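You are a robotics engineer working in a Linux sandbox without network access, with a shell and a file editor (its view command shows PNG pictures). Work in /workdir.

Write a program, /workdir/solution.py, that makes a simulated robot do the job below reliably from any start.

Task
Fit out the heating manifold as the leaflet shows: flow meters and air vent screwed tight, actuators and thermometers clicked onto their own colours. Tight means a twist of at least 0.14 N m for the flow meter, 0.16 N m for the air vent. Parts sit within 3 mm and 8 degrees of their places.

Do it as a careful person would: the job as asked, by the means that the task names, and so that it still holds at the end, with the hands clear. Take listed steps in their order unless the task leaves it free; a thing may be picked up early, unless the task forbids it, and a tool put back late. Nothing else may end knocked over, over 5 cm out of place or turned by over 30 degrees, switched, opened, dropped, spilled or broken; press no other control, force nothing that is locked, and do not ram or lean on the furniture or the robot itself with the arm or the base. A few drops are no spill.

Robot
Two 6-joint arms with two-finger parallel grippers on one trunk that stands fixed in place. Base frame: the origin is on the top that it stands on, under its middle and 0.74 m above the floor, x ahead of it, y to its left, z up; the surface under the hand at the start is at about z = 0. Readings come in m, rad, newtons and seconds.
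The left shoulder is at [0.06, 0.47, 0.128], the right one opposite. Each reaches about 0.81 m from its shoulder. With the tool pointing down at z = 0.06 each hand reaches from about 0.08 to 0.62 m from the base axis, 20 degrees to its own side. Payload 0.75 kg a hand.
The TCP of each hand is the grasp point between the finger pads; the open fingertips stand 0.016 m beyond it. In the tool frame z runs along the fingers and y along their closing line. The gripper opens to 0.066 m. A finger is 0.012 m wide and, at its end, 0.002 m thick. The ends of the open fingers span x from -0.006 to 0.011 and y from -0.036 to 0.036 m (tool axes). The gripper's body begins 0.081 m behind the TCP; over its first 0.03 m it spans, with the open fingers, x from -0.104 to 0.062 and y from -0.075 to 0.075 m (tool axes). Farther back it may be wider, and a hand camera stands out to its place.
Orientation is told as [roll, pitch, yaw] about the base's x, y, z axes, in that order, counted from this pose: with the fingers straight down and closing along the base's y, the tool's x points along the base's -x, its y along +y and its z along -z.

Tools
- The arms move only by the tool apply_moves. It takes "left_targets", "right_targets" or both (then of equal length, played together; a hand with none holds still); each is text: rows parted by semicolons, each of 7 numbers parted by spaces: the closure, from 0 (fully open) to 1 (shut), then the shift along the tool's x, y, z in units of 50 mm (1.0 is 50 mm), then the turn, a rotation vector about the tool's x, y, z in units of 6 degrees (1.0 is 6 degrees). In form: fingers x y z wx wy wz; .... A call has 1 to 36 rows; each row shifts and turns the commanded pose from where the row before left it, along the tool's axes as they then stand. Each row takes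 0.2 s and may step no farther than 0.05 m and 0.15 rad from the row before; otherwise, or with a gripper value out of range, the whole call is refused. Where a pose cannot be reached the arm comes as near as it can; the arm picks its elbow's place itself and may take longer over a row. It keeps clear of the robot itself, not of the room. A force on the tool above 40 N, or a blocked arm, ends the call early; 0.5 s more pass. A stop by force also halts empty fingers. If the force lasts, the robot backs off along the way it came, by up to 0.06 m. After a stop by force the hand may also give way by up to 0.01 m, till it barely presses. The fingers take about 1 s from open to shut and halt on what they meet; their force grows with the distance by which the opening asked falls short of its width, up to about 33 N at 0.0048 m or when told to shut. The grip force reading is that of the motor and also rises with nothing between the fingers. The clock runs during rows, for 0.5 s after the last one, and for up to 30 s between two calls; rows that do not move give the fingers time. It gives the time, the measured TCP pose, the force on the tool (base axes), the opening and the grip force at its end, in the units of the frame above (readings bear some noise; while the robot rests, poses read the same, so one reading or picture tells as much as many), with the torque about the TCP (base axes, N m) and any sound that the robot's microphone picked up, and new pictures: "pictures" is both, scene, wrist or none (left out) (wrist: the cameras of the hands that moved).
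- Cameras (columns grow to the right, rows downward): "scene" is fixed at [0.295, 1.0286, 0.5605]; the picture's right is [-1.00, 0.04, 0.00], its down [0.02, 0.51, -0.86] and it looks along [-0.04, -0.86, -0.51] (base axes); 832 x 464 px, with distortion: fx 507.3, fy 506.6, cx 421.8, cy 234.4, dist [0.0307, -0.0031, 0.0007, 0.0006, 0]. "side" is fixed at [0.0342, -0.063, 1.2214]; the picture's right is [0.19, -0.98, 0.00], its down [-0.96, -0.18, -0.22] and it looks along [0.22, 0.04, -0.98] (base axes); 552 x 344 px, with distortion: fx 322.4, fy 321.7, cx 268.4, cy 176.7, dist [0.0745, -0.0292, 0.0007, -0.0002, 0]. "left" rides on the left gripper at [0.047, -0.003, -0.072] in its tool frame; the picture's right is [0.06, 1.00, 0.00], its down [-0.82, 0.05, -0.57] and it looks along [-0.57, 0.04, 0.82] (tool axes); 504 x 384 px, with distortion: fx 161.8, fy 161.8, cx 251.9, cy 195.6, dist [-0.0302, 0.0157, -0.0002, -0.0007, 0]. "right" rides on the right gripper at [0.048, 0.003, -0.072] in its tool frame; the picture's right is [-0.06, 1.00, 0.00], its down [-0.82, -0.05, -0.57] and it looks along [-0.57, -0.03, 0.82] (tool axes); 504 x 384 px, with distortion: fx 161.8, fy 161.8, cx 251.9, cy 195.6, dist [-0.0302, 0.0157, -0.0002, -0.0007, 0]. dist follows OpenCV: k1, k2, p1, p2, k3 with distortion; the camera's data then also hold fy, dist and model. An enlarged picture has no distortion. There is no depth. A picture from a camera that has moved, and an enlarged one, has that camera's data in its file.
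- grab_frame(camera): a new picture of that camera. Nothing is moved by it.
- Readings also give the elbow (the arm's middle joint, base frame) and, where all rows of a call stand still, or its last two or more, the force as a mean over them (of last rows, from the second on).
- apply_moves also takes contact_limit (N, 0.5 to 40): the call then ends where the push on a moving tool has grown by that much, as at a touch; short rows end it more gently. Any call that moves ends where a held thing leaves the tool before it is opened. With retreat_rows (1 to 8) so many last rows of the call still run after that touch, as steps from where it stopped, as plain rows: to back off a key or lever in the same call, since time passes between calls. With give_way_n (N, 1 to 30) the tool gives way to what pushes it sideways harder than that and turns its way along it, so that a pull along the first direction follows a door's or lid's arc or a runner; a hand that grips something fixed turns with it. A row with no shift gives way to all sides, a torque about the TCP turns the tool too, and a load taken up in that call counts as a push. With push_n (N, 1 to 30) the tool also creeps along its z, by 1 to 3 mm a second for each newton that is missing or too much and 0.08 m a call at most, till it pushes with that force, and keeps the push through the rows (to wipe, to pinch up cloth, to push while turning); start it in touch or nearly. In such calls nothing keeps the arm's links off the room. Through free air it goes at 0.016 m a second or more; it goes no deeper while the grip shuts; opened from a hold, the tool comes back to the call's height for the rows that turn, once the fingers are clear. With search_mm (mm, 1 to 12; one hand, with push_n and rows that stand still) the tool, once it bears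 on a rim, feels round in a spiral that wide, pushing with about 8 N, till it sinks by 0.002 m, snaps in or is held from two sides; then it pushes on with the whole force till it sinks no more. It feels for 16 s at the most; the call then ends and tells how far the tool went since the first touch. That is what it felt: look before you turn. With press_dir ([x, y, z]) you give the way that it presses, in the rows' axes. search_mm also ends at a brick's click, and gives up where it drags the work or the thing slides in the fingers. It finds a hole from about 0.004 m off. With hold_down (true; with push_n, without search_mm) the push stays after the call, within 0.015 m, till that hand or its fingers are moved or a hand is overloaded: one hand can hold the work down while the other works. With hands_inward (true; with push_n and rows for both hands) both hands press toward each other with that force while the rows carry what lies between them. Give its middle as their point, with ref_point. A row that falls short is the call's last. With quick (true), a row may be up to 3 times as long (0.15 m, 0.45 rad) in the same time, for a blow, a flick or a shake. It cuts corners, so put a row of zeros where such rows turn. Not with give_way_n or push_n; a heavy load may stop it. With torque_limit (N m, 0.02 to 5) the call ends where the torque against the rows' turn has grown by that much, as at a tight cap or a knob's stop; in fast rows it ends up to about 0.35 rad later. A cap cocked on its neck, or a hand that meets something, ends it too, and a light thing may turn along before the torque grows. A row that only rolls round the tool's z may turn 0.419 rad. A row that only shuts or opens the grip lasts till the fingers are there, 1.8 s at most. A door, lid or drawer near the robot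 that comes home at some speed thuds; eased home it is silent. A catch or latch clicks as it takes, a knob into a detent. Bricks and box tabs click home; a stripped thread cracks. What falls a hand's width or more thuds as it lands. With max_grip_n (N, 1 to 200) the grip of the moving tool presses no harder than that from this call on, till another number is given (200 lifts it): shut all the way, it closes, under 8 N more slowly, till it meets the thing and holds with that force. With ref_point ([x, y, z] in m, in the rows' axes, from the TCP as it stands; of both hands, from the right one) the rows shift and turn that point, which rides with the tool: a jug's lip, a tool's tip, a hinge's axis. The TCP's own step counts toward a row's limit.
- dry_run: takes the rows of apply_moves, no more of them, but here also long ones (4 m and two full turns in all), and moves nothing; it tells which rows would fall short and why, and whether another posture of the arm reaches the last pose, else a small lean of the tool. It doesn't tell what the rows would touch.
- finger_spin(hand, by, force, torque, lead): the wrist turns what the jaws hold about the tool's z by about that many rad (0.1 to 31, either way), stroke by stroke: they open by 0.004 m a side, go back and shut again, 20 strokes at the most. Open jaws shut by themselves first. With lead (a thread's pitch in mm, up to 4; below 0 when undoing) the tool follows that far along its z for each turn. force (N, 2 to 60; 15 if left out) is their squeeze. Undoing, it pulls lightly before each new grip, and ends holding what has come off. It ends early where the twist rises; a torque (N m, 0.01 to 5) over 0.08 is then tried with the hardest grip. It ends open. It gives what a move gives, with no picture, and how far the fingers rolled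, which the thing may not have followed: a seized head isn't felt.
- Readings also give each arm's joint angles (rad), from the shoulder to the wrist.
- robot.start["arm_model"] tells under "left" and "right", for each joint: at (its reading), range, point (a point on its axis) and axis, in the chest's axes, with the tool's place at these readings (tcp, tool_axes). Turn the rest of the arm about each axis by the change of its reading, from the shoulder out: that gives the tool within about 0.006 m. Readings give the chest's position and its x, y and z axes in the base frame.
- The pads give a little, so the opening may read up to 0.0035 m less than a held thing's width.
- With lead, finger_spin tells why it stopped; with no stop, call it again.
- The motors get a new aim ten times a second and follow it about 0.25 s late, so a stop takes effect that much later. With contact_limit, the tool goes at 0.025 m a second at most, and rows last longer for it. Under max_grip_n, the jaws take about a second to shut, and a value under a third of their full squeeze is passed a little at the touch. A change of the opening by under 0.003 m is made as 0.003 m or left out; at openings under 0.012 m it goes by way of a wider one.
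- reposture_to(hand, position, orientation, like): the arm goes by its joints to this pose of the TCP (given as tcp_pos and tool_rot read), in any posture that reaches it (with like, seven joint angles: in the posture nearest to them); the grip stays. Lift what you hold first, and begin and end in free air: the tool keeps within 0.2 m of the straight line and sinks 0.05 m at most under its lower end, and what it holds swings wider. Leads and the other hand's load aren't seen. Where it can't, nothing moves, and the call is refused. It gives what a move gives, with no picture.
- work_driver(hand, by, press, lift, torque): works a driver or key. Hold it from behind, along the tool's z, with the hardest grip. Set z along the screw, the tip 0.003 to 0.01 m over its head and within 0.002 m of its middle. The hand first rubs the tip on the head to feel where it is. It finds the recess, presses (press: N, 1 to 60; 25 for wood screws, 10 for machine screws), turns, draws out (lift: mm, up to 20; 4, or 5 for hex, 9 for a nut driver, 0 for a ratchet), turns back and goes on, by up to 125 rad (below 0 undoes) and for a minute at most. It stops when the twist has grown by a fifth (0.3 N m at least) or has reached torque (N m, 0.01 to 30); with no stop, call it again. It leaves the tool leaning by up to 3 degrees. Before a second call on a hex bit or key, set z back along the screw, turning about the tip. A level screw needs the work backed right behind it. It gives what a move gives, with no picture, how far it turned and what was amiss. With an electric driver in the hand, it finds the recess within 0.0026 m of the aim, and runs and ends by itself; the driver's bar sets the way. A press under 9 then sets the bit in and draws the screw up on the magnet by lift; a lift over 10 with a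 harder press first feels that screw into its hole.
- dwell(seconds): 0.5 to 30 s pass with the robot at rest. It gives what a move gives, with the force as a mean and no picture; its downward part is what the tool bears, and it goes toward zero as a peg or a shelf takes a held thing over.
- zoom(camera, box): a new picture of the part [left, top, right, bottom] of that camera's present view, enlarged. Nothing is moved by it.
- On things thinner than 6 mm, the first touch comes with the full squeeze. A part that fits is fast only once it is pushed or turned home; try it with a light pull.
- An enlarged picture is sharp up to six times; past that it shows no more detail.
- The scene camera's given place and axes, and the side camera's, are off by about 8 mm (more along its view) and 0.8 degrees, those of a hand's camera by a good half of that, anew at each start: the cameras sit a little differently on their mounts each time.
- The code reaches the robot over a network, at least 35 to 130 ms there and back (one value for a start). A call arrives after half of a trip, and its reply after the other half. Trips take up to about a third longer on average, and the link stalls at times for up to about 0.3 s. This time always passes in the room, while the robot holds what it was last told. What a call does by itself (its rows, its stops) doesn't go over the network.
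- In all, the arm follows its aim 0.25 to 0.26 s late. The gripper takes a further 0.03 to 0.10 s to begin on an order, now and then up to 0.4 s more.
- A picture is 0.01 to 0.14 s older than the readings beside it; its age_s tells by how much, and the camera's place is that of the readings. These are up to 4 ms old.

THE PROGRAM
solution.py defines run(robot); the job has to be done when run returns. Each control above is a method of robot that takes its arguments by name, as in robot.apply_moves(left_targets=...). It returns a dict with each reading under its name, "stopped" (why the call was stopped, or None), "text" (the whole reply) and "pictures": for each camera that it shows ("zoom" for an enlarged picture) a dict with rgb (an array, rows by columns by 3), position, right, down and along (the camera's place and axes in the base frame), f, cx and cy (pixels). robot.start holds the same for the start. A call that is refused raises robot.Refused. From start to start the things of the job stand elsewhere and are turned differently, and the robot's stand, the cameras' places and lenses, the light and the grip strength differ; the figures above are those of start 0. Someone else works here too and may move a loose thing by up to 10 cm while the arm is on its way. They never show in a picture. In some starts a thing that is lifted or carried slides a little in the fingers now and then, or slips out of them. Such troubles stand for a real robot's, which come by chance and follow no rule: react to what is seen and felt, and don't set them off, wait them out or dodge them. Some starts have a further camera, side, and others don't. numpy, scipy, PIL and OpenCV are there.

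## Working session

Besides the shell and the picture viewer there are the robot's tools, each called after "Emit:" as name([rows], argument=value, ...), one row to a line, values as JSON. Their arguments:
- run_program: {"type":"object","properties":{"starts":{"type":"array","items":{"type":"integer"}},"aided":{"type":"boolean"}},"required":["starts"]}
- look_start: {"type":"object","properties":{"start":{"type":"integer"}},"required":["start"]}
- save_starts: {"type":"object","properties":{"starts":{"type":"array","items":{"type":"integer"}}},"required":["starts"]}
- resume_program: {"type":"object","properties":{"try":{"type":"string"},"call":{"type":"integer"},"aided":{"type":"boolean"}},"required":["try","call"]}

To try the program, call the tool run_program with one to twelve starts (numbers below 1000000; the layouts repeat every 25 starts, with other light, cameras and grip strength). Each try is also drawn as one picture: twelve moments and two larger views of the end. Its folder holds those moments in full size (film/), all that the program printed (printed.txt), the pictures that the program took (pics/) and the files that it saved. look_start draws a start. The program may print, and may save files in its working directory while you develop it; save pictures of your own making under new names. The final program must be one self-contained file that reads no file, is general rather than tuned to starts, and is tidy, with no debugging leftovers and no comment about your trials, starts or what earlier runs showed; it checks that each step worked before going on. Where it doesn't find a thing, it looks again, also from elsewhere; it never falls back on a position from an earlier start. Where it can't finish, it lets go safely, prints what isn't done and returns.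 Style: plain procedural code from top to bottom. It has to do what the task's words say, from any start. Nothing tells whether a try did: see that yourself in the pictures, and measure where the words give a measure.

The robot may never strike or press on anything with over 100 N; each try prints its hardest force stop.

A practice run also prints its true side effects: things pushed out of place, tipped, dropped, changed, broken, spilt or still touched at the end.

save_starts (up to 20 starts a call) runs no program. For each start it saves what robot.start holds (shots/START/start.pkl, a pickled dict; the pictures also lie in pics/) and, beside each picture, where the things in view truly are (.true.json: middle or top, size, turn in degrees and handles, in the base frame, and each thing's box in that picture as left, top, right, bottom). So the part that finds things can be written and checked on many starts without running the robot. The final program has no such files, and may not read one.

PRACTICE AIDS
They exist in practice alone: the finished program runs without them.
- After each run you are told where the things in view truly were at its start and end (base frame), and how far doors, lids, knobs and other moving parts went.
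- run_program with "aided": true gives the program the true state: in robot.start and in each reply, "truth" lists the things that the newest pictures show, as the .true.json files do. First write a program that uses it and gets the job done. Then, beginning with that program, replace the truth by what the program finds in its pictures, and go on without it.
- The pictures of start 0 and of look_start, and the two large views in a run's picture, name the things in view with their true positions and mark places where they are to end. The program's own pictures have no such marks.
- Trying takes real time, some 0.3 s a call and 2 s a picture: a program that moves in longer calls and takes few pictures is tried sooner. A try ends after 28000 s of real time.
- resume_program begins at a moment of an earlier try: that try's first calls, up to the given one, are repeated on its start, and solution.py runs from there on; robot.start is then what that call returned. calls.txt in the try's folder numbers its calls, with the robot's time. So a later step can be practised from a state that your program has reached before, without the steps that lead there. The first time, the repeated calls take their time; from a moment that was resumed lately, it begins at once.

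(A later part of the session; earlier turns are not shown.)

```bash
cd /workdir && sed -n 1,420p solution.py
```

```text
"""Fits out the heating manifold as its leaflet shows.

Each arm first calibrates itself on the manifold's ports with its hand camera. The loose parts are found by their
colours and measured by fitting their outlines. Every part is then picked, measured in the fingers, set on its
place, screwed tight or clicked home, and checked. Lengths are in metres unless a table says millimetres.
"""
import cv2
import numpy as np
from scipy.ndimage import grey_dilation
from scipy.optimize import least_squares, linear_sum_assignment
from scipy.spatial.transform import Rotation

# ---------------------------------------------------------------- the robot

SHOULDERS = {"left": np.array([.06, .47, .128]), "right": np.array([.06, -.47, .128])}
UPPER_ARM, UPPER_BEND, FOREARM, HAND_LENGTH = .30585, .19595, .3, .1997
JOINT_LOW = np.array([-2.3, -1.7, .15, -2.4, .25, -2.95])
JOINT_HIGH = np.array([2.3, 1.2, 2.95, 2.4, 2.14, 2.95])
JOINT_PLAY = np.array([2.5, 12.5, 5.5, 1.5, 2, 1]) / 1000
JOINT_STIFFNESS = np.array([75, 350, 270, 55, 100, 40])
LEFT_SIGNS = np.array([-1, 1, 1, -1, 1, -1])
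PARKED = np.array([0, -.5, 1.65, 0, 1.9, 0])
FULL_GAP = .066
FINGERTIP, HAND_CAMERA = np.array([0, 0, .0155]), np.array([.047, 0, -.072])
# Expected errors: joint readings (6), camera place and turn on the hand (3 + 3), arm base place and turn (3 + 3).
ERROR_SPREAD = np.array([30, 15, 15, 60, 40, 70, 5, 5, 7, 8, 8, 8, 2, 2, 2, 7, 7, 1]) / 1000
# Cross-sections of a finger in tool axes, mm: z, x from, x to, inner and outer y counted from the opening.
FINGER = np.array([[15.5, -2.5, 8, 0, 1.5], [0, -9.5, 10.5, 1.5, 9], [-35, -25.5, 18, 5, 24], [-52, -33, 27, 7, 26.5],
                   [-72, -26, 21, 8, 26]]) / 1000
# Balls round the gripper's body and its two camera stalks in tool axes, mm: x, y, z, radius.
HAND_BALLS = np.array([[x, y, -95, 22] for x in (-14, 8) for y in (-56, -28, 0, 28, 56)]
                      + [[50, 0, -83, 16], [30, 0, -100, 17], [-50, 0, -115, 20], [0, 0, -140, 42], [0, 0, -190, 42]]
                      + [[-85, y, z, 21] for y in (-12, 12) for z in (-102, -120)]) / 1000

# ---------------------------------------------------------------- the things

ACTUATOR_COLOURS = ("blue", "green", "yellow", "orange")
PORT_LEVEL = .092


def actuator_profile(colour):
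    return [(15.8, 0, "white"), (19.55, 0, "white"), (19.55, 36.9, colour), (19.55, 45, "white"),
            (19.55, 47.8, "white"), (15.4, 51.9, "white"), (11.6, 51.9, colour), (11.6, 54.7, colour), (0, 54.7, ""),
            (0, 30, "grey"), (15.8, 30, "grey")]


def thermometer_profile(colour):
    return [(0, 0, "steel"), (3.3, 0, "steel"), (4.25, 1.45, "steel"), (4.25, 14.1, colour), (17.5, 14.1, colour),
            (18.35, 14.95, colour), (18.35, 27.1, colour), (16.7, 28.3, colour), (15.5, 28.3, "white"), (0, 28.3, "")]


def boss_profile(inner, outer, colour):
    return [(inner, -16, ""), (outer, -16, colour), (outer, 0, colour), (inner, 0, "brass")]


# Every thing is a solid of revolution, mm: radius, height, and the look of the face that starts at this corner.
PROFILES = {
    "flow meter": [(0, 0, "brass"), (5.7, 0, "brass"), (6.95, 1.85, "brass"), (6.95, 9.05, "black"), (7.25, 9.25, "black"),
                   (7.25, 10.9, "black"), (6.9, 11.1, "brass"), (6.9, 13, "brass"), (11.5, 13, "brass"),
                   (12.7, 14.2, "brass"), (12.7, 25.9, "brass"), (11.5, 27.05, "brass"), (7, 27.05, "glass"),
                   (7, 66, "glass"), (4.9, 69.2, "glass"), (0, 69.2, "")],
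    "collar": [(8, 0, "red"), (13.3, 0, "red"), (14.1, .8, "red"), (14.1, 12.35, "red"), (13.3, 13.15, "red"),
               (8, 13.15, "red"), (7.6, 12.75, "red"), (7.6, .4, "red")],
    "air vent": [(0, 0, "brass"), (3.7, 0, "brass"), (4.9, 1.85, "brass"), (4.9, 13, "brass"), (8.95, 13, "brass"),
                 (8.95, 17, "brass"), (14.95, 21.05, "brass"), (14.95, 54, "brass"), (16, 54, "brass"),
                 (16, 59.65, "brass"), (4.8, 59.65, "black"), (4.8, 67.4, "black"), (4.1, 68.1, "black"), (0, 68.1, "")],
    "valve insert": [(0, 0, "brass"), (5.85, 0, "brass"), (7, 1.8, "brass"), (7, 3.85, "black"), (7.25, 4.05, "black"),
                     (7.25, 5.75, "black"), (7, 5.95, "brass"), (7, 8.85, "black"), (7.25, 9.05, "black"),
                     (7.25, 10.7, "black"), (7, 10.9, "brass"), (7, 13.35, "steel"), (9.55, 13.35, "steel"),
                     (9.55, 25.3, "steel"), (8.9, 26.05, "steel top"), (1.9, 26.05, "steel"), (1.9, 31.9, "steel"),
                     (0, 31.9, "")],
    **{f"{colour} actuator": actuator_profile(colour) for colour in ACTUATOR_COLOURS},
    **{f"{colour} thermometer": thermometer_profile(colour) for colour in ("red", "blue")},
    "meter port": boss_profile(7.3, 13, "brass"),
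    "vent port": boss_profile(5.3, 11, "brass"),
    **{f"{colour} port": boss_profile(4.9, 11, colour) for colour in ("red", "blue")},
    "seat": [(7.3, -16, ""), (17, -16, "ring"), (17, -13.3, "ring"), (14, -13.3, "brass"), (14, 0, "brass"),
             (7.3, 0, "brass")],
}
PROFILES["collared meter"] = (PROFILES["flow meter"][:12] + [(r, z + 27.1, "red") for r, z, _ in PROFILES["collar"][1:6]]
                              + [(7, 40.25, "glass")] + PROFILES["flow meter"][13:])
# Thin dark lines round a part, mm: radius, height.
LINES = {**{name: [(6.9, height) for height in (43.4, 49.4, 55.4, 61.4)] for name in ("flow meter", "collared meter")},
         **{f"{colour} actuator": [(19.6, 32.7)] for colour in ACTUATOR_COLOURS}}
# The tops of the ports from the manifold's middle, mm.
PORTS = ([(name, x, y) for name, x in (("meter port", 55), ("seat", -55)) for y in (82.5, 27.5, -27.5, -82.5)]
         + [("vent port", 55, -140.5), ("red port", 55, 137.5), ("blue port", -55, 137.5)])
# The two wooden racks beside the manifold, mm: where to look for them from its middle, their half sizes, their holes.
RACKS = [((0, 330), (60, 109), [(-28, y) for y in (81, 27, -27, -81)] + [(32, y) for y in (66, 0, -66)]),
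         ((-40, -335), (21, 109), [(0, y) for y in (81, 27, -27, -81)])]
RACK_HEIGHT = .021
# How the axis of a loose part may lean from upright, degrees.
RESTS = {"meter": (98, 70), "collar": (0, 90), "vent": (88,), "insert": (0, 78, 90), "actuator": (90, 0, 180),
         "thermometer": (0, 45, 90, 25, 180)}
# Where the fingers may hold a part, mm: width, height, and how good that is.
HOLDS = {"meter": [(25, 20.6, 0), (14, 40, -.5), (14, 50, -.7)], "collar": [(28, 7, 0), (28, 9.5, -.2)],
         "vent": [(30, 32, 0), (30, 42, 0)], "insert": [(19, 20, 0), (19, 23, -.2)],
         "actuator": [(39, 22, 0), (39, 34, 0)], "thermometer": [(36.6, 21, 0), (36.6, 24, -.2)]}
# For each kind of part: the level of its foot over the port's top when it is home; how far above home it is clear of its
# place, meets it, and has surely entered; and the fingertips' height on it and their opening when they work it from above.
MOUNTS = {"meter": dict(level=-.0125, clear=.0125, meets=.0125, entered=.009, touch=.0165, gap=.033),
          "collar": dict(level=.0146, clear=.0422, meets=.0422, entered=.037, touch=.0131, gap=.019),
          "vent": dict(level=-.0125, clear=.0125, meets=.0125, entered=.009, touch=.032, gap=.041),
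          "insert": dict(level=-.0133, clear=.0133, meets=.0133, entered=.0108, touch=.026, gap=.01),
          "actuator": dict(level=-.0116, clear=.03, meets=.0116, entered=.0075, touch=.0547, gap=.008),
          "thermometer": dict(level=-.0131, clear=.0131, meets=.0131, entered=.0095, touch=.0283, gap=.008)}
THREAD_PITCH = .0015
TIGHT = {"meter": .14, "vent": .16}
SCREWED, CLICKED, PLUGS = ("meter", "vent"), ("actuator", "thermometer"), ("meter", "vent", "insert", "thermometer")
# The leaflet's steps: which part goes on which port. The actuators' seats are read from the coloured rings.
STEPS = ([("flow meter", port) for port in range(4)] + [("collar", port) for port in range(4)] + [("air vent", 8)]
         + [("valve insert", port) for port in range(4, 8)] + [("actuator", port) for port in range(4, 8)]
         + [("red thermometer", 9), ("blue thermometer", 10)])
KIT = [name for name, _ in STEPS if name != "actuator"] + [f"{colour} actuator" for colour in ACTUATOR_COLOURS]
NAMES = list(dict.fromkeys(KIT))
# Colours relative to the table's wood: log red/green, log green/blue, log green, and the spread of each.
TONES = {
    "wood": [(0, 0, 0, .03, .04, .1), (.07, .08, -.27, .04, .05, .15), (.14, .15, -.7, .06, .08, .3),
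             (-.05, -.08, .16, .03, .04, .08)],
    "brass": [(.15, .58, -.46, .12, .2, .35), (-.04, .25, .1, .08, .17, .22)],
    "white": [(-.16, -.28, .3, .045, .06, .17), (-.1, -.2, 0, .05, .06, .22)],
    "grey": [(-.14, -.26, .05, .045, .06, .3), (-.09, -.18, -.4, .05, .06, .35)],
    "glass": [(-.1, -.17, -.1, .055, .07, .22), (0, -.11, -.41, .1, .08, .22)],
    "black": [(.25, .3, -1.45, .15, .22, .4), (0, 0, -1.3, .1, .17, .45)],
    "red": [(1, 0, -1.6, .27, .2, .5), (.72, -.16, -.8, .22, .11, .3), (.4, -.2, -.4, .15, .08, .25)],
    "blue": [(-.55, -.72, -.56, .14, .1, .35), (-.28, -.5, -.4, .12, .1, .4)],
    "green": [(-.67, .2, -.28, .17, .13, .35), (-.4, 0, -.15, .14, .11, .3)],
    "yellow": [(.02, .66, -.15, .07, .22, .25), (-.08, .4, .2, .05, .22, .15)],
    "orange": [(.4, .46, -.48, .09, .16, .25), (.22, .2, -.13, .09, .2, .2)],
}

# ---------------------------------------------------------------- geometry

UP = np.array([0., 0, 1])
TOOL_DOWN = np.diag([-1., 1, -1])


class Trouble(Exception):
    """A step did not work out."""


def norm(v):
    return np.linalg.norm(v, axis=-1)


def unit(v):
    return v / np.maximum(norm(v), 1e-12)[..., None]


def turn(vector):
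    """Rotation matrices of rotation vectors."""
    vector = np.asarray(vector, float)
    return Rotation.from_rotvec(vector.reshape(-1, 3)).as_matrix().reshape(vector.shape[:-1] + (3, 3))


def turn_of(R):
    """Rotation vectors of rotation matrices."""
    return Rotation.from_matrix(R.reshape(-1, 3, 3)).as_rotvec().reshape(R.shape[:-1])


def about(axis, angle):
    """Rotation matrices about the x, y or z axis (0, 1, 2)."""
    i, j = (axis + 1) % 3, (axis + 2) % 3
    R = np.zeros(np.shape(angle) + (3, 3))
    R[..., axis, axis] = 1
    R[..., i, i] = R[..., j, j] = np.cos(angle)
    R[..., j, i] = np.sin(angle)
    R[..., i, j] = -R[..., j, i]
    return R


def back(R):
    return np.swapaxes(R, -1, -2)


def apply(R, v):
    return (R @ np.asarray(v)[..., None])[..., 0]


def heading_of(v):
    return np.arctan2(v[..., 1], v[..., 0])


def frame_of(axis):
    """Axes whose z is the given one and whose y is level."""
    heading = heading_of(axis)
    y = np.array([-np.sin(heading), np.cos(heading), 0])
    return np.column_stack([np.cross(y, axis), y, axis])


def angle_between(a, b):
    return np.arccos(np.clip((unit(a) * unit(b)).sum(-1), -1, 1))


def grid(*values):
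    """All combinations of the values, one flat array for each."""
    return [a.ravel() for a in np.meshgrid(*values, indexing="ij")]


def make_shape(name):
    """What seeing and planning need to know of a profile."""
    corners = np.array([corner[:2] for corner in PROFILES[name]], float) / 1000
    looks = [corner[2] for corner in PROFILES[name]]
    steps = np.roll(corners, -1, 0) - corners
    normals = unit(np.column_stack([steps[:, 1], -steps[:, 0]]))
    low, high = corners[:, 1].min(), corners[:, 1].max()
    opaque = np.zeros((int((high - low) * 4000) + 9, 100), np.uint8)
    cv2.fillPoly(opaque, [np.round((corners - [0, low]) * 4000 + [0, 4]).astype(np.int32)], 1)
    opaque = cv2.erode(opaque, np.ones((5, 5), np.uint8))
    if "glass" in looks:
        opaque[int((corners[looks.index("glass"), 1] - low) * 4000) + 4:] = 0
    skin = []
    for corner, step, normal, look in zip(corners, steps, normals, looks):
        rings = round(norm(step) / .0025 + .3) if look else 0
        for r, z in corner + np.outer((np.arange(rings) + .5) / max(rings, 1), step):
            count = max(4, round(2 * np.pi * r / .0025))
            for a in (np.arange(count) + z * 618 % 1) * 2 * np.pi / count:
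                skin.append(([r * np.cos(a), r * np.sin(a), z], [normal[0] * np.cos(a), normal[0] * np.sin(a), normal[1]],
                             2 * np.pi * r / count * norm(step) / rings, look))
    hull = corners[cv2.convexHull(np.float32(corners * 1000), returnPoints=False)[:, 0]]
    drums = []
    for (r, z), (dr, dz) in zip(corners, steps):
        radius = max(r, r + dr)
        if dz > 0 and drums and abs(drums[-1][0] - radius) < .0025:
            drums[-1] = (max(drums[-1][0], radius), drums[-1][1], z + dz)
        elif dz > 0:
            drums.append((radius, z, z + dz))
    return dict(corners=corners, looks=looks, steps=steps, normals=normals, low=low, high=high, radius=corners[:, 0].max(),
                opaque=opaque > 0, lines=np.reshape(LINES.get(name, []), (-1, 2)) / 1000, drums=drums,
                skin=[np.array(column) for column in zip(*skin)],
                hull=np.array([[r * np.cos(a), r * np.sin(a), z] for r, z in hull for a in np.arange(12) * np.pi / 6]))


SHAPES = {name: make_shape(name) for name in PROFILES}


def solid(name, foot, axis=UP):
    """A thing of this name whose profile starts at foot and runs along axis."""
    return dict(name=name, foot=np.array(foot, float), axis=np.array(axis, float))


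def middle(thing):
    shape = SHAPES[thing["name"]]
    return thing["foot"] + thing["axis"] * (shape["low"] + shape["high"]) / 2


def moved(thing, p, R):
    """The thing as it lies in the outer axes, where its own axes lie at p, R."""
    return dict(thing, foot=p + R @ thing["foot"], axis=R @ thing["axis"])


def raised(thing, height):
    return dict(thing, foot=thing["foot"] + UP * height)


def seen_from(thing, p, R):
    """The thing as it lies in the axes p, R."""
    return moved(thing, -R.T @ p, R.T)


def kind_of(thing):
    return thing["name"].split()[-1]


def resting(name, lean, heading, spot):
    """The part on the table with its middle over the spot."""
    shape, axis = SHAPES[name], about(2, heading) @ about(1, lean) @ UP
    height = (shape["corners"] @ [np.sin(lean), -np.cos(lean)]).max()
    return solid(name, [*(spot[:2] - axis[:2] * shape["high"] / 2), height], axis)


def hull_of(thing):
    return thing["foot"] + SHAPES[thing["name"]]["hull"] @ frame_of(thing["axis"]).T


def ports_at(p, R):
    return [moved(solid(name, [x / 1000, y / 1000, 0]), p, R) for name, x, y in PORTS]


# ---------------------------------------------------------------- the arm's model

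def forward(q):
    """Elbow, wrist and TCP from the shoulder, and the tool's axes, at these joint angles."""
    waist = about(2, q[..., 0])
    forearm = waist @ about(1, q[..., 1] + q[..., 2])
    R = forearm @ about(2, q[..., 3]) @ about(1, q[..., 4]) @ about(2, q[..., 5])
    elbow = (waist @ about(1, q[..., 1] + UPPER_BEND))[..., 2] * UPPER_ARM
    wrist = elbow + forearm[..., 2] * FOREARM
    return elbow, wrist, wrist + R[..., 2] * HAND_LENGTH, R


def inverse(p, R):
    """The joint angles for a TCP given from the shoulder; NaN where it is out of reach."""
    wrist = p - R[..., 2] * HAND_LENGTH
    waist = heading_of(wrist)
    cosine = (norm(wrist) ** 2 - UPPER_ARM ** 2 - FOREARM ** 2) / (2 * UPPER_ARM * FOREARM)
    bend = np.arccos(np.where(abs(cosine) < 1, cosine, np.nan))
    lean = np.arctan2(norm(wrist[..., :2]), wrist[..., 2])
    upper = lean - np.arctan2(FOREARM * np.sin(bend), UPPER_ARM + FOREARM * np.cos(bend))
    M = back(about(2, waist) @ about(1, upper + bend)) @ R
    return np.stack([waist, upper - UPPER_BEND, bend + UPPER_BEND, np.arctan2(M[..., 1, 2], M[..., 0, 2]),
                     np.arccos(np.clip(M[..., 2, 2], -1, 1)), np.arctan2(M[..., 2, 1], -M[..., 2, 0])], -1)


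def tool_pose(arm, q=None, errors=None):
    """Where the tool truly is when the joints read q."""
    errors = arm["errors"] if errors is None else errors
    p, R = forward((arm["q"] if q is None else q) + errors[:6])[2:]
    base = turn(errors[15:])
    return SHOULDERS[arm["side"]] + errors[12:15] + p @ base.T, base @ R


def camera_pose(arm, q=None, errors=None):
    errors = arm["errors"] if errors is None else errors
    p, R = tool_pose(arm, q, errors)
    return p + apply(R, arm["mount"][0] + errors[6:9]), R @ turn(errors[9:12]) @ arm["mount"][1]


def joints_for(arm, p, R):
    """The joint readings at which the tool truly is at p, R."""
    errors = arm["errors"]
    base = turn(errors[15:])
    return inverse((p - SHOULDERS[arm["side"]] - errors[12:15]) @ base, base.T @ R) - errors[:6]


def joint_margin(q):
    """How far the joints are from their limits; below zero where they are out of range."""
    margins = np.minimum(q - JOINT_LOW, JOINT_HIGH - q)
    return np.nan_to_num(np.minimum(margins.min(-1), q[..., 2] - UPPER_BEND - .25), nan=-1)


# ---------------------------------------------------------------- keeping clear

def box(centre, half, R=np.eye(3)):
    return dict(centre=np.array(centre, float), half=np.array(half, float), R=R)


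def drum(foot, axis, radius, low, high):
    return dict(centre=foot + axis * (low + high) / 2, half=np.array([radius, (high - low) / 2]), R=frame_of(axis))


def drums_of(things):
    return [drum(thing["foot"], thing["axis"], *size) for thing in things for size in SHAPES[thing["name"]]["drums"]]


def distance_to(body, points):
    local = abs((points - body["centre"]) @ body["R"])
    if len(body["half"]) == 2:
        local = np.stack([np.hypot(local[..., 0], local[..., 1]), local[..., 2]], -1)
    local -= body["half"]
    return norm(np.maximum(local, 0)) + np.minimum(local.max(-1), 0)


def finger_points(gap, heights):
    """Points round both fingers at these heights along the tool: finger, point, xyz."""
    points = []
    for z in heights:
        x0, x1, y0, y1 = (np.interp(-z, -FINGER[:, 0], FINGER[:, k]) for k in range(1, 5))
        points += [[x, gap / 2 + y, z] for x in np.linspace(x0, x1, 3 if z > -.01 else 4) for y in (y0, y1)]
    return np.array([points, np.multiply(points, [1, -1, 1])])


def hand_balls(gap, held=None):
    """Balls (x, y, z, radius) in tool axes that stand for the hand and what it holds."""
    points = finger_points(gap, [.0155, .008, 0, -.011, -.023, -.036, -.052]).reshape(-1, 3)
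    if held:
        points = np.vstack([points, hull_of(held)[::2]])
    return np.vstack([np.column_stack([points, np.zeros(len(points))]), HAND_BALLS])


def clearance(arm, q, balls, bodies, enough=.03):
    """For each row of joint readings, how far arm and hand stay from the table and the bodies."""
    p, R = tool_pose(arm, q)
    elbow, wrist = (SHOULDERS[arm["side"]] + point for point in forward(q)[:2])
    forearm = elbow[:, None] + (wrist - elbow)[:, None] * np.linspace(0, .85, 6)[:, None]
    points = np.concatenate([p[:, None] + balls[:, :3] @ back(R), forearm], 1)
    radii = np.append(balls[:, 3], np.full(6, .04))
    least = np.minimum((points[..., 2] - radii).min(1) + .004, enough)
    for body in bodies:
        near = distance_to(body, p - R[..., 2] * .06) < .13 + enough
        near |= distance_to(body, forearm).min(1) < .1
        if near.any():
            least[near] = np.minimum(least[near], (distance_to(body, points[near]) - radii).min(1) + body.get("slack", 0))
    return least


def leaflet_body(foot, heading, half_width):
    """The board that leans back from this foot, with the stand behind it."""
    R = about(2, heading) @ about(1, .58)
    return box(foot + R @ [.1, 0, .155], [.1, half_width, .155], R)


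def fixed_bodies(job):
    """The robot's own stand, the leaflet and the manifold."""
    bodies = [drum(np.zeros(3), UP, .056, 0, .09), drum(np.zeros(3), UP, .035, 0, .2), job["leaflet"]]
    for shoulder in SHOULDERS.values():
        foot = shoulder * [1, 1, 0]
        bodies += [drum(foot, UP, .11, 0, .022), drum(foot, UP, .065, 0, .17), box(foot + [-.13, 0, .03], [.08, .06, .035])]
    if job["manifold"]:
        p, R = job["manifold"]
        for x in (-.055, .055):
            bodies.append(box(p + R @ [x, 0, -.054], [.019, .18, .038], R))
        for y in (-.11, .11):
            bodies.append(box(p + R @ [0, y, -.089], [.095, .01, .004], R))
        bodies += drums_of(ports_at(p, R))
    return bodies


def obstacles(job, but=()):
    """All that the arm has to keep clear of. Until the table is surveyed, anything may lie on it."""
    parts = [part for part in job["parts"] if not any(part is other for other in but)]
    guards = [drum(shoulder * [1, 1, 0], UP, *size) for shoulder in SHOULDERS.values()
              for size in ((.102, 0, .07), (.109, .07, .16))]
    unknown = [] if job["surveyed"] else [box([.3, 0, 0], [.5, .9, .095])]
    return fixed_bodies(job) + list(job["racks"].values()) + guards + drums_of(parts) + unknown


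# ---------------------------------------------------------------- moving

def clicked(reply):
```

```bash
cd /workdir && cp solution.py /tmp/final_v1.py && md5sum solution.py
```

```text
4962fce531b728a3d22a25c13e460ceb  solution.py
```

Emit:
run_program(starts=[62,63,64,65,66,67,68,69,70,71,72,73])

```text
start 62: the program ran to its end; ended at 1532 s after 813 calls; force stops 0; side effects: none; picture: runs/042_start62/film.png
truly, at the start (base frame, m): locking collar middle [0.501, 0.14, 0.007], turned -175.0 degrees; locking collar middle [0.44, 0.444, 0.007], turned -85.0 degrees; locking collar middle [0.223, 0.331, 0.007], turned -89.0 degrees; locking collar middle [0.493, 0.47, 0.007], turned -107.0 degrees; valve insert middle [0.135, -0.205, 0.016], turned 0.0 degrees; valve insert middle [0.328, -0.331, 0.016], turned 19.0 degrees; valve insert middle [0.185, -0.184, 0.016], turned 85.0 degrees; valve insert middle [0.458, -0.498, 0.016], turned -59.0 degrees; yellow actuator middle [0.472, -0.226, 0.02], turned 37.0 degrees; blue actuator middle [0.38, -0.246, 0.02], turned 93.0 degrees; green actuator middle [0.461, -0.069, 0.02], turned -8.0 degrees; orange actuator middle [0.586, -0.37, 0.02], turned 145.0 degrees; flow meter middle [0.412, 0.519, 0.011], turned -127.0 degrees; flow meter middle [0.48, 0.087, 0.011], turned 66.0 degrees; flow meter middle [0.463, 0.383, 0.011], turned 115.0 degrees; flow meter middle [0.434, 0.291, 0.011], turned 116.0 degrees
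truly, at the end (base frame, m): locking collar middle [0.379, -0.082, 0.113], turned 172.0 degrees; locking collar middle [0.379, 0.084, 0.113], turned 160.0 degrees; locking collar middle [0.378, -0.026, 0.113], turned -12.0 degrees; locking collar middle [0.378, 0.029, 0.113], turned -177.0 degrees; valve insert middle [0.269, 0.084, 0.095], turned 7.0 degrees; valve insert middle [0.268, -0.081, 0.095], turned 69.0 degrees; valve insert middle [0.269, 0.029, 0.096], turned 84.0 degrees; valve insert middle [0.269, -0.026, 0.095], turned 15.0 degrees; yellow actuator middle [0.268, -0.026, 0.108], turned -75.0 degrees; blue actuator middle [0.269, 0.084, 0.108], turned 80.0 degrees; green actuator middle [0.269, 0.029, 0.108], turned 82.0 degrees; orange actuator middle [0.268, -0.081, 0.108], turned -90.0 degrees; flow meter middle [0.379, 0.029, 0.114], turned -145.0 degrees; flow meter middle [0.378, -0.026, 0.114], turned -176.0 degrees; flow meter middle [0.379, 0.084, 0.114], turned 41.0 degrees; flow meter middle [0.378, -0.081, 0.114], turned 159.0 degrees
The manifold is fitted out.

start 63: the program ran to its end; ended at 1679 s after 925 calls; force stops 0; side effects: none; picture: runs/042_start63/film.png
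truly, at the start (base frame, m): locking collar middle [0.603, 0.256, 0.007], turned -60.0 degrees; locking collar middle [0.47, 0.33, 0.007], turned 34.0 degrees; locking collar middle [0.126, 0.116, 0.007], turned 166.0 degrees; locking collar middle [0.281, 0.429, 0.007], turned -44.0 degrees; valve insert middle [0.463, -0.589, 0.016], turned -101.0 degrees; valve insert middle [0.207, -0.282, 0.016], turned -92.0 degrees; valve insert middle [0.393, -0.476, 0.016], turned -144.0 degrees; valve insert middle [0.445, -0.321, 0.016], turned 83.0 degrees; yellow actuator middle [0.203, -0.462, 0.02], turned -161.0 degrees; blue actuator middle [0.49, -0.512, 0.02], turned -89.0 degrees; green actuator middle [0.475, -0.212, 0.02], turned -43.0 degrees; orange actuator middle [0.51, -0.435, 0.02], turned -139.0 degrees; flow meter middle [0.404, 0.408, 0.011], turned -142.0 degrees; flow meter middle [0.136, 0.051, 0.011], turned 156.0 degrees; flow meter middle [0.553, 0.23, 0.011], turned -90.0 degrees; flow meter middle [0.168, 0.333, 0.011], turned 149.0 degrees
truly, at the end (base frame, m): locking collar middle [0.38, -0.018, 0.113], turned -102.0 degrees; locking collar middle [0.376, -0.184, 0.113], turned -81.0 degrees; locking collar middle [0.378, -0.074, 0.113], turned 140.0 degrees; locking collar middle [0.378, -0.128, 0.113], turned -20.0 degrees; valve insert middle [0.27, -0.016, 0.096], turned -23.0 degrees; valve insert middle [0.267, -0.181, 0.095], turned -53.0 degrees; valve insert middle [0.269, -0.071, 0.095], turned -93.0 degrees; valve insert middle [0.268, -0.126, 0.095], turned 116.0 degrees; yellow actuator middle [0.268, -0.126, 0.108], turned -104.0 degrees; blue actuator middle [0.27, -0.016, 0.108], turned -97.0 degrees; green actuator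 middle [0.269, -0.071, 0.108], turned -74.0 degrees; orange actuator middle [0.267, -0.181, 0.108], turned -86.0 degrees; flow meter middle [0.38, -0.018, 0.114], turned -23.0 degrees; flow meter middle [0.379, -0.073, 0.114], turned -89.0 degrees; flow meter middle [0.378, -0.128, 0.114], turned -19.0 degrees; flow meter middle [0.377, -0.183, 0.114], turned -19.0 degrees
The manifold is fitted out.

start 64: the program ran to its end; ended at 1558 s after 784 calls; force stops 0; side effects: none; picture: runs/042_start64/film.png
truly, at the start (base frame, m): locking collar middle [0.184, 0.296, 0.007], turned 86.0 degrees; locking collar middle [0.434, 0.122, 0.007], turned -153.0 degrees; locking collar middle [0.055, 0.172, 0.007], turned 104.0 degrees; locking collar middle [0.431, 0.218, 0.007], turned 160.0 degrees; valve insert middle [0.297, -0.358, 0.016], turned -61.0 degrees; valve insert middle [0.438, -0.392, 0.016], turned 83.0 degrees; valve insert middle [0.404, -0.324, 0.016], turned 179.0 degrees; valve insert middle [0.114, -0.249, 0.016], turned -6.0 degrees; yellow actuator middle [0.481, -0.316, 0.02], turned -23.0 degrees; blue actuator middle [0.511, -0.418, 0.02], turned 95.0 degrees; green actuator middle [0.418, -0.212, 0.02], turned 41.0 degrees; orange actuator middle [0.326, -0.288, 0.02], turned -90.0 degrees; flow meter middle [0.335, 0.156, 0.011], turned 50.0 degrees; flow meter middle [0.095, -0.016, 0.011], turned 115.0 degrees; flow meter middle [0.508, 0.343, 0.011], turned 155.0 degrees; flow meter middle [0.433, -0.021, 0.011], turned 101.0 degrees
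truly, at the end (base frame, m): locking collar middle [0.329, -0.077, 0.113], turned 172.0 degrees; locking collar middle [0.329, 0.034, 0.113], turned -178.0 degrees; locking collar middle [0.329, -0.02, 0.113], turned -148.0 degrees; locking collar middle [0.329, -0.131, 0.113], turned 41.0 degrees; valve insert middle [0.22, -0.021, 0.096], turned -13.0 degrees; valve insert middle [0.219, -0.075, 0.095], turned 139.0 degrees; valve insert middle [0.218, -0.13, 0.095], turned -143.0 degrees; valve insert middle [0.22, 0.035, 0.095], turned -8.0 degrees; yellow actuator middle [0.219, -0.075, 0.108], turned -95.0 degrees; blue actuator middle [0.22, 0.035, 0.108], turned -138.0 degrees; green actuator middle [0.219, -0.02, 0.108], turned -151.0 degrees; orange actuator middle [0.218, -0.13, 0.108], turned -88.0 degrees; flow meter middle [0.328, -0.131, 0.114], turned -41.0 degrees; flow meter middle [0.329, -0.076, 0.114], turned 177.0 degrees; flow meter middle [0.33, 0.034, 0.114], turned 20.0 degrees; flow meter middle [0.329, -0.021, 0.114], turned -171.0 degrees
The manifold is fitted out.

start 65: the program ran to its end; ended at 1417 s after 740 calls; force stops 0; side effects: none; picture: runs/042_start65/film.png
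truly, at the start (base frame, m): locking collar middle [0.436, 0.402, 0.007], turned -174.0 degrees; locking collar middle [0.495, 0.422, 0.007], turned -137.0 degrees; locking collar middle [0.437, 0.323, 0.007], turned -71.0 degrees; locking collar middle [0.221, 0.221, 0.007], turned 130.0 degrees; valve insert middle [0.469, -0.116, 0.016], turned 173.0 degrees; valve insert middle [0.448, -0.167, 0.016], turned 88.0 degrees; valve insert middle [0.338, -0.467, 0.016], turned -91.0 degrees; valve insert middle [0.323, -0.532, 0.016], turned 102.0 degrees; yellow actuator middle [0.462, -0.039, 0.02], turned 124.0 degrees; blue actuator middle [0.118, -0.33, 0.02], turned -1.0 degrees; green actuator middle [0.186, -0.157, 0.02], turned -1.0 degrees; orange actuator middle [0.415, -0.347, 0.02], turned 78.0 degrees; flow meter middle [0.139, 0.333, 0.011], turned 121.0 degrees; flow meter middle [0.47, 0.16, 0.011], turned -9.0 degrees; flow meter middle [0.464, 0.255, 0.011], turned 68.0 degrees; flow meter middle [0.154, 0.051, 0.011], turned 148.0 degrees
truly, at the end (base frame, m): locking collar middle [0.378, 0.086, 0.113], turned 129.0 degrees; locking collar middle [0.378, 0.03, 0.113], turned 173.0 degrees; locking collar middle [0.378, -0.024, 0.113], turned -105.0 degrees; locking collar middle [0.377, -0.079, 0.113], turned -175.0 degrees; valve insert middle [0.269, 0.085, 0.095], turned 121.0 degrees; valve insert middle [0.268, -0.079, 0.095], turned 126.0 degrees; valve insert middle [0.268, 0.03, 0.095], turned -16.0 degrees; valve insert middle [0.268, -0.025, 0.095], turned -177.0 degrees; yellow actuator middle [0.268, -0.025, 0.108], turned 165.0 degrees; blue actuator middle [0.268, 0.085, 0.108], turned -164.0 degrees; green actuator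 middle [0.268, 0.03, 0.108], turned 119.0 degrees; orange actuator middle [0.268, -0.08, 0.108], turned -90.0 degrees; flow meter middle [0.378, -0.08, 0.114], turned 174.0 degrees; flow meter middle [0.378, 0.03, 0.114], turned 175.0 degrees; flow meter middle [0.378, 0.085, 0.114], turned 173.0 degrees; flow meter middle [0.378, -0.025, 0.114], turned -169.0 degrees
The manifold is fitted out.

start 66: the program ran to its end; ended at 1521 s after 821 calls; force stops 0; side effects: none; picture: runs/042_start66/film.png
truly, at the start (base frame, m): locking collar middle [0.522, 0.297, 0.007], turned -106.0 degrees; locking collar middle [0.555, 0.229, 0.007], turned 30.0 degrees; locking collar middle [0.439, 0.155, 0.007], turned 146.0 degrees; locking collar middle [0.552, 0.169, 0.007], turned 159.0 degrees; valve insert middle [0.375, -0.31, 0.016], turned 35.0 degrees; valve insert middle [0.121, -0.315, 0.016], turned 69.0 degrees; valve insert middle [0.177, -0.06, 0.016], turned -23.0 degrees; valve insert middle [0.374, -0.481, 0.016], turned -128.0 degrees; yellow actuator middle [0.49, -0.271, 0.02], turned -65.0 degrees; blue actuator middle [0.47, -0.516, 0.02], turned 42.0 degrees; green actuator middle [0.191, -0.172, 0.02], turned -163.0 degrees; orange actuator middle [0.473, -0.176, 0.02], turned -113.0 degrees; flow meter middle [0.17, 0.228, 0.011], turned 161.0 degrees; flow meter middle [0.283, 0.114, 0.011], turned 163.0 degrees; flow meter middle [0.513, 0.011, 0.011], turned -3.0 degrees; flow meter middle [0.17, 0.375, 0.011], turned -65.0 degrees
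truly, at the end (base frame, m): locking collar middle [0.38, -0.016, 0.113], turned -113.0 degrees; locking collar middle [0.38, -0.181, 0.113], turned 25.0 degrees; locking collar middle [0.38, -0.071, 0.113], turned 85.0 degrees; locking collar middle [0.38, -0.125, 0.113], turned 149.0 degrees; valve insert middle [0.27, -0.18, 0.095], turned 12.0 degrees; valve insert middle [0.27, -0.124, 0.095], turned -180.0 degrees; valve insert middle [0.27, -0.016, 0.095], turned -37.0 degrees; valve insert middle [0.27, -0.07, 0.095], turned -73.0 degrees; yellow actuator middle [0.27, -0.125, 0.108], turned -89.0 degrees; blue actuator middle [0.27, -0.015, 0.108], turned 36.0 degrees; green actuator middle [0.27, -0.07, 0.108], turned -75.0 degrees; orange actuator middle [0.27, -0.18, 0.108], turned -75.0 degrees; flow meter middle [0.38, -0.015, 0.114], turned 73.0 degrees; flow meter middle [0.38, -0.18, 0.114], turned -55.0 degrees; flow meter middle [0.38, -0.125, 0.114], turned -51.0 degrees; flow meter middle [0.38, -0.07, 0.114], turned -173.0 degrees
The manifold is fitted out.

start 67: the program ran to its end; ended at 1445 s after 787 calls; force stops 0; side effects: none; picture: runs/042_start67/film.png
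truly, at the start (base frame, m): locking collar middle [0.538, 0.329, 0.007], turned 171.0 degrees; locking collar middle [0.448, 0.091, 0.007], turned 87.0 degrees; locking collar middle [0.45, 0.281, 0.007], turned 126.0 degrees; locking collar middle [0.464, 0.041, 0.007], turned 44.0 degrees; valve insert middle [0.427, -0.5, 0.016], turned -67.0 degrees; valve insert middle [0.435, -0.314, 0.016], turned 17.0 degrees; valve insert middle [0.442, -0.272, 0.016], turned -60.0 degrees; valve insert middle [0.414, -0.457, 0.016], turned 109.0 degrees; yellow actuator middle [0.146, -0.321, 0.02], turned 10.0 degrees; blue actuator middle [0.353, -0.319, 0.02], turned 10.0 degrees; green actuator middle [0.512, -0.482, 0.02], turned -89.0 degrees; orange actuator middle [0.408, -0.219, 0.02], turned -175.0 degrees; flow meter middle [0.456, 0.379, 0.011], turned 166.0 degrees; flow meter middle [0.336, 0.21, 0.011], turned 129.0 degrees; flow meter middle [0.389, 0.484, 0.011], turned -38.0 degrees; flow meter middle [0.156, 0.222, 0.011], turned 118.0 degrees
truly, at the end (base frame, m): locking collar middle [0.377, 0.084, 0.113], turned 128.0 degrees; locking collar middle [0.377, -0.026, 0.113], turned 126.0 degrees; locking collar middle [0.376, -0.081, 0.113], turned 105.0 degrees; locking collar middle [0.377, 0.029, 0.113], turned 11.0 degrees; valve insert middle [0.268, 0.085, 0.095], turned 52.0 degrees; valve insert middle [0.267, -0.024, 0.096], turned 50.0 degrees; valve insert middle [0.267, 0.03, 0.096], turned -66.0 degrees; valve insert middle [0.266, -0.08, 0.095], turned 159.0 degrees; yellow actuator middle [0.266, -0.025, 0.108], turned -95.0 degrees; blue actuator middle [0.267, 0.085, 0.108], turned -91.0 degrees; green actuator middle [0.267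, 0.03, 0.108], turned -89.0 degrees; orange actuator middle [0.266, -0.08, 0.108], turned -55.0 degrees; flow meter middle [0.376, -0.026, 0.114], turned -158.0 degrees; flow meter middle [0.376, -0.081, 0.114], turned 170.0 degrees; flow meter middle [0.377, 0.029, 0.114], turned 178.0 degrees; flow meter middle [0.377, 0.084, 0.114], turned 86.0 degrees
The manifold is fitted out.

start 68: the program ran to its end; ended at 1545 s after 830 calls; force stops 0; side effects: none; picture: runs/042_start68/film.png
truly, at the start (base frame, m): locking collar middle [0.216, 0.539, 0.007], turned 131.0 degrees; locking collar middle [0.208, 0.222, 0.007], turned -85.0 degrees; locking collar middle [0.109, 0.298, 0.007], turned -139.0 degrees; locking collar middle [0.506, 0.126, 0.007], turned -21.0 degrees; valve insert middle [0.313, -0.539, 0.016], turned 147.0 degrees; valve insert middle [0.494, -0.172, 0.016], turned -5.0 degrees; valve insert middle [0.442, -0.063, 0.016], turned 23.0 degrees; valve insert middle [0.183, -0.111, 0.016], turned 118.0 degrees; yellow actuator middle [0.54, -0.312, 0.02], turned -147.0 degrees; blue actuator middle [0.076, -0.175, 0.02], turned -57.0 degrees; green actuator middle [0.452, -0.442, 0.02], turned 160.0 degrees; orange actuator middle [0.421, -0.358, 0.02], turned 141.0 degrees; flow meter middle [0.126, 0.156, 0.011], turned 56.0 degrees; flow meter middle [0.201, 0.344, 0.011], turned 93.0 degrees; flow meter middle [0.196, 0.085, 0.011], turned -145.0 degrees; flow meter middle [0.366, 0.209, 0.011], turned 168.0 degrees
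truly, at the end (base frame, m): locking collar middle [0.378, -0.028, 0.113], turned -92.0 degrees; locking collar middle [0.378, 0.027, 0.113], turned -73.0 degrees; locking collar middle [0.377, -0.083, 0.113], turned -37.0 degrees; locking collar middle [0.379, 0.082, 0.113], turned -47.0 degrees; valve insert middle [0.268, -0.026, 0.095], turned -136.0 degrees; valve insert middle [0.267, -0.081, 0.095], turned -43.0 degrees; valve insert middle [0.27, 0.084, 0.096], turned 131.0 degrees; yellow actuator middle [0.267, -0.026, 0.108], turned -97.0 degrees; blue actuator middle [0.269, 0.084, 0.108], turned -133.0 degrees; green actuator middle [0.268, 0.029, 0.108], turned -165.0 degrees; orange actuator middle [0.266, -0.081, 0.108], turned -91.0 degrees; flow meter middle [0.379, 0.082, 0.114], turned 55.0 degrees; flow meter middle [0.377, -0.028, 0.114], turned -22.0 degrees; flow meter middle [0.378, 0.027, 0.114], turned -123.0 degrees; flow meter middle [0.376, -0.083, 0.114], turned -172.0 degrees; air vent middle [0.375, -0.141, 0.113], turned 118.0 degrees
The manifold is fitted out.

start 69: the program ran to its end; ended at 1436 s after 763 calls; force stops 0; side effects: none; picture: runs/042_start69/film.png
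truly, at the start (base frame, m): locking collar middle [0.406, 0.225, 0.007], turned 160.0 degrees; locking collar middle [0.417, 0.126, 0.007], turned -23.0 degrees; locking collar middle [0.084, 0.313, 0.007], turned 79.0 degrees; locking collar middle [0.48, 0.53, 0.007], turned -95.0 degrees; valve insert middle [0.326, -0.434, 0.016], turned -174.0 degrees; valve insert middle [0.306, -0.197, 0.016], turned 165.0 degrees; valve insert middle [0.277, -0.345, 0.016], turned 65.0 degrees; valve insert middle [0.175, -0.277, 0.016], turned -105.0 degrees; yellow actuator middle [0.399, -0.178, 0.02], turned -4.0 degrees; blue actuator middle [0.439, -0.116, 0.02], turned -175.0 degrees; green actuator middle [0.451, -0.295, 0.02], turned 136.0 degrees; orange actuator middle [0.087, 0.051, 0.02], turned -102.0 degrees; flow meter middle [0.541, 0.418, 0.011], turned 109.0 degrees; flow meter middle [0.066, 0.193, 0.011], turned -171.0 degrees; flow meter middle [0.318, 0.575, 0.011], turned 127.0 degrees; flow meter middle [0.383, 0.355, 0.011], turned -109.0 degrees
truly, at the end (base frame, m): locking collar middle [0.328, 0.133, 0.113], turned 142.0 degrees; locking collar middle [0.327, 0.023, 0.113], turned -35.0 degrees; locking collar middle [0.327, -0.031, 0.113], turned -173.0 degrees; locking collar middle [0.328, 0.078, 0.113], turned -158.0 degrees; valve insert middle [0.218, 0.025, 0.095], turned -98.0 degrees; valve insert middle [0.218, 0.134, 0.097], turned 158.0 degrees; valve insert middle [0.217, -0.031, 0.095], turned 136.0 degrees; yellow actuator middle [0.217, 0.025, 0.108], turned -79.0 degrees; blue actuator middle [0.218, 0.135, 0.108], turned -30.0 degrees; green actuator middle [0.218, 0.08, 0.108], turned -134.0 degrees; orange actuator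 middle [0.217, -0.03, 0.108], turned -100.0 degrees; flow meter middle [0.327, 0.024, 0.114], turned -157.0 degrees; flow meter middle [0.328, 0.079, 0.114], turned -160.0 degrees; flow meter middle [0.327, -0.031, 0.114], turned -172.0 degrees; flow meter middle [0.328, 0.134, 0.114], turned 56.0 degrees; air vent middle [0.326, -0.089, 0.113], turned -173.0 degrees
The manifold is fitted out.

start 70: the program ran to its end; ended at 1506 s after 788 calls; force stops 0; side effects: none; picture: runs/042_start70/film.png
truly, at the start (base frame, m): locking collar middle [0.467, 0.061, 0.007], turned 62.0 degrees; locking collar middle [0.282, 0.49, 0.007], turned -67.0 degrees; locking collar middle [0.472, 0.181, 0.007], turned 131.0 degrees; locking collar middle [0.508, 0.392, 0.007], turned -146.0 degrees; valve insert middle [0.163, -0.041, 0.016], turned -126.0 degrees; valve insert middle [0.468, -0.005, 0.016], turned 124.0 degrees; valve insert middle [0.223, -0.204, 0.016], turned -176.0 degrees; valve insert middle [0.346, -0.55, 0.016], turned -64.0 degrees; yellow actuator middle [0.407, -0.461, 0.02], turned 17.0 degrees; blue actuator middle [0.091, -0.248, 0.02], turned -153.0 degrees; green actuator middle [0.391, -0.283, 0.02], turned -87.0 degrees; orange actuator middle [0.499, -0.307, 0.02], turned 136.0 degrees; flow meter middle [0.529, 0.19, 0.011], turned 153.0 degrees; flow meter middle [0.126, 0.199, 0.011], turned 157.0 degrees; flow meter middle [0.175, 0.388, 0.011], turned 13.0 degrees; flow meter middle [0.14, 0.093, 0.011], turned 88.0 degrees
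truly, at the end (base frame, m): locking collar middle [0.379, -0.025, 0.113], turned 120.0 degrees; locking collar middle [0.378, 0.03, 0.113], turned -121.0 degrees; locking collar middle [0.378, 0.086, 0.113], turned 7.0 degrees; locking collar middle [0.378, -0.08, 0.113], turned 53.0 degrees; valve insert middle [0.269, 0.085, 0.096], turned -105.0 degrees; valve insert middle [0.269, -0.079, 0.095], turned 100.0 degrees; valve insert middle [0.269, -0.024, 0.095], turned -168.0 degrees; valve insert middle [0.268, 0.031, 0.097], turned 21.0 degrees; yellow actuator middle [0.269, -0.025, 0.108], turned -92.0 degrees; blue actuator middle [0.268, 0.085, 0.108], turned -179.0 degrees; green actuator middle [0.268, 0.03, 0.108], turned -135.0 degrees; orange actuator middle [0.269, -0.08, 0.108], turned -90.0 degrees; flow meter middle [0.378, 0.086, 0.114], turned -146.0 degrees; flow meter middle [0.378, 0.031, 0.114], turned -142.0 degrees; flow meter middle [0.379, -0.024, 0.114], turned -162.0 degrees; flow meter middle [0.379, -0.079, 0.114], turned 175.0 degrees
The manifold is fitted out.

start 71: the program ran to its end; ended at 1653 s after 870 calls; force stops 0; side effects: none; picture: runs/042_start71/film.png
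truly, at the start (base frame, m): locking collar middle [0.311, 0.629, 0.007], turned 65.0 degrees; locking collar middle [0.45, 0.377, 0.007], turned 137.0 degrees; locking collar middle [0.212, 0.459, 0.007], turned -74.0 degrees; locking collar middle [0.437, 0.58, 0.007], turned -16.0 degrees; valve insert middle [0.359, -0.114, 0.016], turned 143.0 degrees; valve insert middle [0.194, 0.015, 0.016], turned 87.0 degrees; valve insert middle [0.446, 0.03, 0.016], turned -172.0 degrees; valve insert middle [0.36, -0.173, 0.016], turned 123.0 degrees; yellow actuator middle [0.326, -0.457, 0.02], turned -158.0 degrees; blue actuator middle [0.498, -0.051, 0.02], turned -111.0 degrees; green actuator middle [0.43, -0.122, 0.02], turned 4.0 degrees; orange actuator middle [0.134, -0.121, 0.02], turned -72.0 degrees; flow meter middle [0.563, 0.365, 0.011], turned -92.0 degrees; flow meter middle [0.475, 0.258, 0.011], turned 79.0 degrees; flow meter middle [0.369, 0.303, 0.011], turned 17.0 degrees; flow meter middle [0.448, 0.472, 0.011], turned 30.0 degrees
truly, at the end (base frame, m): locking collar middle [0.379, 0.13, 0.113], turned -96.0 degrees; locking collar middle [0.379, 0.186, 0.113], turned 90.0 degrees; locking collar middle [0.379, 0.021, 0.113], turned 87.0 degrees; locking collar middle [0.379, 0.075, 0.113], turned -85.0 degrees; valve insert middle [0.269, 0.075, 0.096], turned 141.0 degrees; valve insert middle [0.269, 0.186, 0.096], turned 41.0 degrees; valve insert middle [0.27, 0.019, 0.095], turned -95.0 degrees; valve insert middle [0.269, 0.129, 0.097], turned -179.0 degrees; yellow actuator middle [0.269, 0.075, 0.108], turned -75.0 degrees; blue actuator middle [0.269, 0.185, 0.108], turned -77.0 degrees; green actuator middle [0.269,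 0.13, 0.108], turned -152.0 degrees; orange actuator middle [0.269, 0.02, 0.108], turned -75.0 degrees; flow meter middle [0.379, 0.13, 0.114], turned -142.0 degrees; flow meter middle [0.379, 0.075, 0.114], turned -143.0 degrees; flow meter middle [0.379, 0.02, 0.114], turned 143.0 degrees; flow meter middle [0.379, 0.185, 0.114], turned 44.0 degrees
The manifold is fitted out.

start 72: the program ran to its end; ended at 2184 s after 1025 calls; force stops 0; side effects: none; picture: runs/042_start72/film.png
truly, at the start (base frame, m): locking collar middle [0.447, 0.282, 0.007], turned -136.0 degrees; locking collar middle [0.577, 0.386, 0.007], turned -153.0 degrees; locking collar middle [0.505, -0.04, 0.007], turned 162.0 degrees; locking collar middle [0.452, -0.049, 0.007], turned 145.0 degrees; valve insert middle [0.463, -0.473, 0.016], turned 151.0 degrees; valve insert middle [0.152, -0.34, 0.016], turned 60.0 degrees; valve insert middle [0.457, -0.263, 0.016], turned 1.0 degrees; valve insert middle [0.362, -0.509, 0.016], turned -46.0 degrees; yellow actuator middle [0.145, -0.203, 0.02], turned 86.0 degrees; blue actuator middle [0.395, -0.407, 0.02], turned 99.0 degrees; green actuator middle [0.302, -0.549, 0.02], turned -3.0 degrees; orange actuator middle [0.551, -0.211, 0.02], turned -12.0 degrees; flow meter middle [0.424, 0.438, 0.011], turned 109.0 degrees; flow meter middle [0.465, 0.203, 0.011], turned 153.0 degrees; flow meter middle [0.182, 0.166, 0.011], turned 117.0 degrees; flow meter middle [0.548, 0.501, 0.011], turned 60.0 degrees
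truly, at the end (base frame, m): locking collar middle [0.379, 0.03, 0.113], turned -167.0 degrees; locking collar middle [0.379, 0.086, 0.113], turned 168.0 degrees; locking collar middle [0.378, -0.079, 0.113], turned 173.0 degrees; locking collar middle [0.38, -0.024, 0.113], turned 90.0 degrees; valve insert middle [0.269, 0.085, 0.097], turned -138.0 degrees; valve insert middle [0.27, -0.079, 0.096], turned 148.0 degrees; valve insert middle [0.269, -0.025, 0.097], turned 36.0 degrees; valve insert middle [0.269, 0.03, 0.095], turned 22.0 degrees; yellow actuator middle [0.269, -0.025, 0.108], turned -90.0 degrees; blue actuator middle [0.269, 0.085, 0.108], turned -137.0 degrees; green actuator middle [0.269, 0.03, 0.108], turned -94.0 degrees; orange actuator middle [0.548, -0.213, 0.029], turned -8.0 degrees; flow meter middle [0.379, -0.024, 0.114], turned -123.0 degrees; flow meter middle [0.379, 0.086, 0.114], turned 30.0 degrees; flow meter middle [0.379, 0.031, 0.114], turned -140.0 degrees; flow meter middle [0.379, -0.079, 0.114], turned 154.0 degrees
Stopped: the orange actuator could not be fitted: the part is not seen where it was.
Not done: orange actuator, red thermometer, blue thermometer.

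start 73: the program ran to its end; ended at 1424 s after 750 calls; force stops 0; side effects: none; picture: runs/042_start73/film.png
truly, at the start (base frame, m): locking collar middle [0.287, 0.437, 0.007], turned 3.0 degrees; locking collar middle [0.442, -0.061, 0.007], turned -22.0 degrees; locking collar middle [0.402, 0.291, 0.007], turned 33.0 degrees; locking collar middle [0.383, 0.21, 0.007], turned 13.0 degrees; valve insert middle [0.356, -0.257, 0.016], turned -29.0 degrees; valve insert middle [0.324, -0.411, 0.016], turned 159.0 degrees; valve insert middle [0.379, -0.41, 0.016], turned 81.0 degrees; valve insert middle [0.45, -0.422, 0.016], turned -47.0 degrees; yellow actuator middle [0.47, -0.482, 0.02], turned 29.0 degrees; blue actuator middle [0.304, -0.489, 0.02], turned -92.0 degrees; green actuator middle [0.332, -0.333, 0.02], turned -154.0 degrees; orange actuator middle [0.413, -0.146, 0.02], turned 60.0 degrees; flow meter middle [0.418, 0.461, 0.011], turned -157.0 degrees; flow meter middle [0.376, 0.368, 0.011], turned -127.0 degrees; flow meter middle [0.413, 0.044, 0.011], turned -127.0 degrees; flow meter middle [0.132, 0.169, 0.011], turned 176.0 degrees
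truly, at the end (base frame, m): locking collar middle [0.329, -0.13, 0.113], turned -153.0 degrees; locking collar middle [0.329, -0.021, 0.113], turned -142.0 degrees; locking collar middle [0.329, 0.034, 0.113], turned -51.0 degrees; locking collar middle [0.328, -0.075, 0.113], turned -41.0 degrees; valve insert middle [0.219, -0.021, 0.096], turned -37.0 degrees; valve insert middle [0.219, -0.075, 0.095], turned -148.0 degrees; valve insert middle [0.218, -0.13, 0.095], turned 134.0 degrees; valve insert middle [0.219, 0.035, 0.095], turned 25.0 degrees; yellow actuator middle [0.219, -0.075, 0.108], turned -91.0 degrees; blue actuator middle [0.219, 0.035, 0.108], turned -83.0 degrees; green actuator middle [0.219, -0.02, 0.108], turned -119.0 degrees; orange actuator middle [0.218, -0.13, 0.108], turned -90.0 degrees; flow meter middle [0.329, 0.034, 0.114], turned -167.0 degrees; flow meter middle [0.329, -0.076, 0.114], turned 151.0 degrees; flow meter middle [0.328, -0.131, 0.114], turned -41.0 degrees; flow meter middle [0.329, -0.021, 0.114], turned -157.0 degrees
The manifold is fitted out.
```

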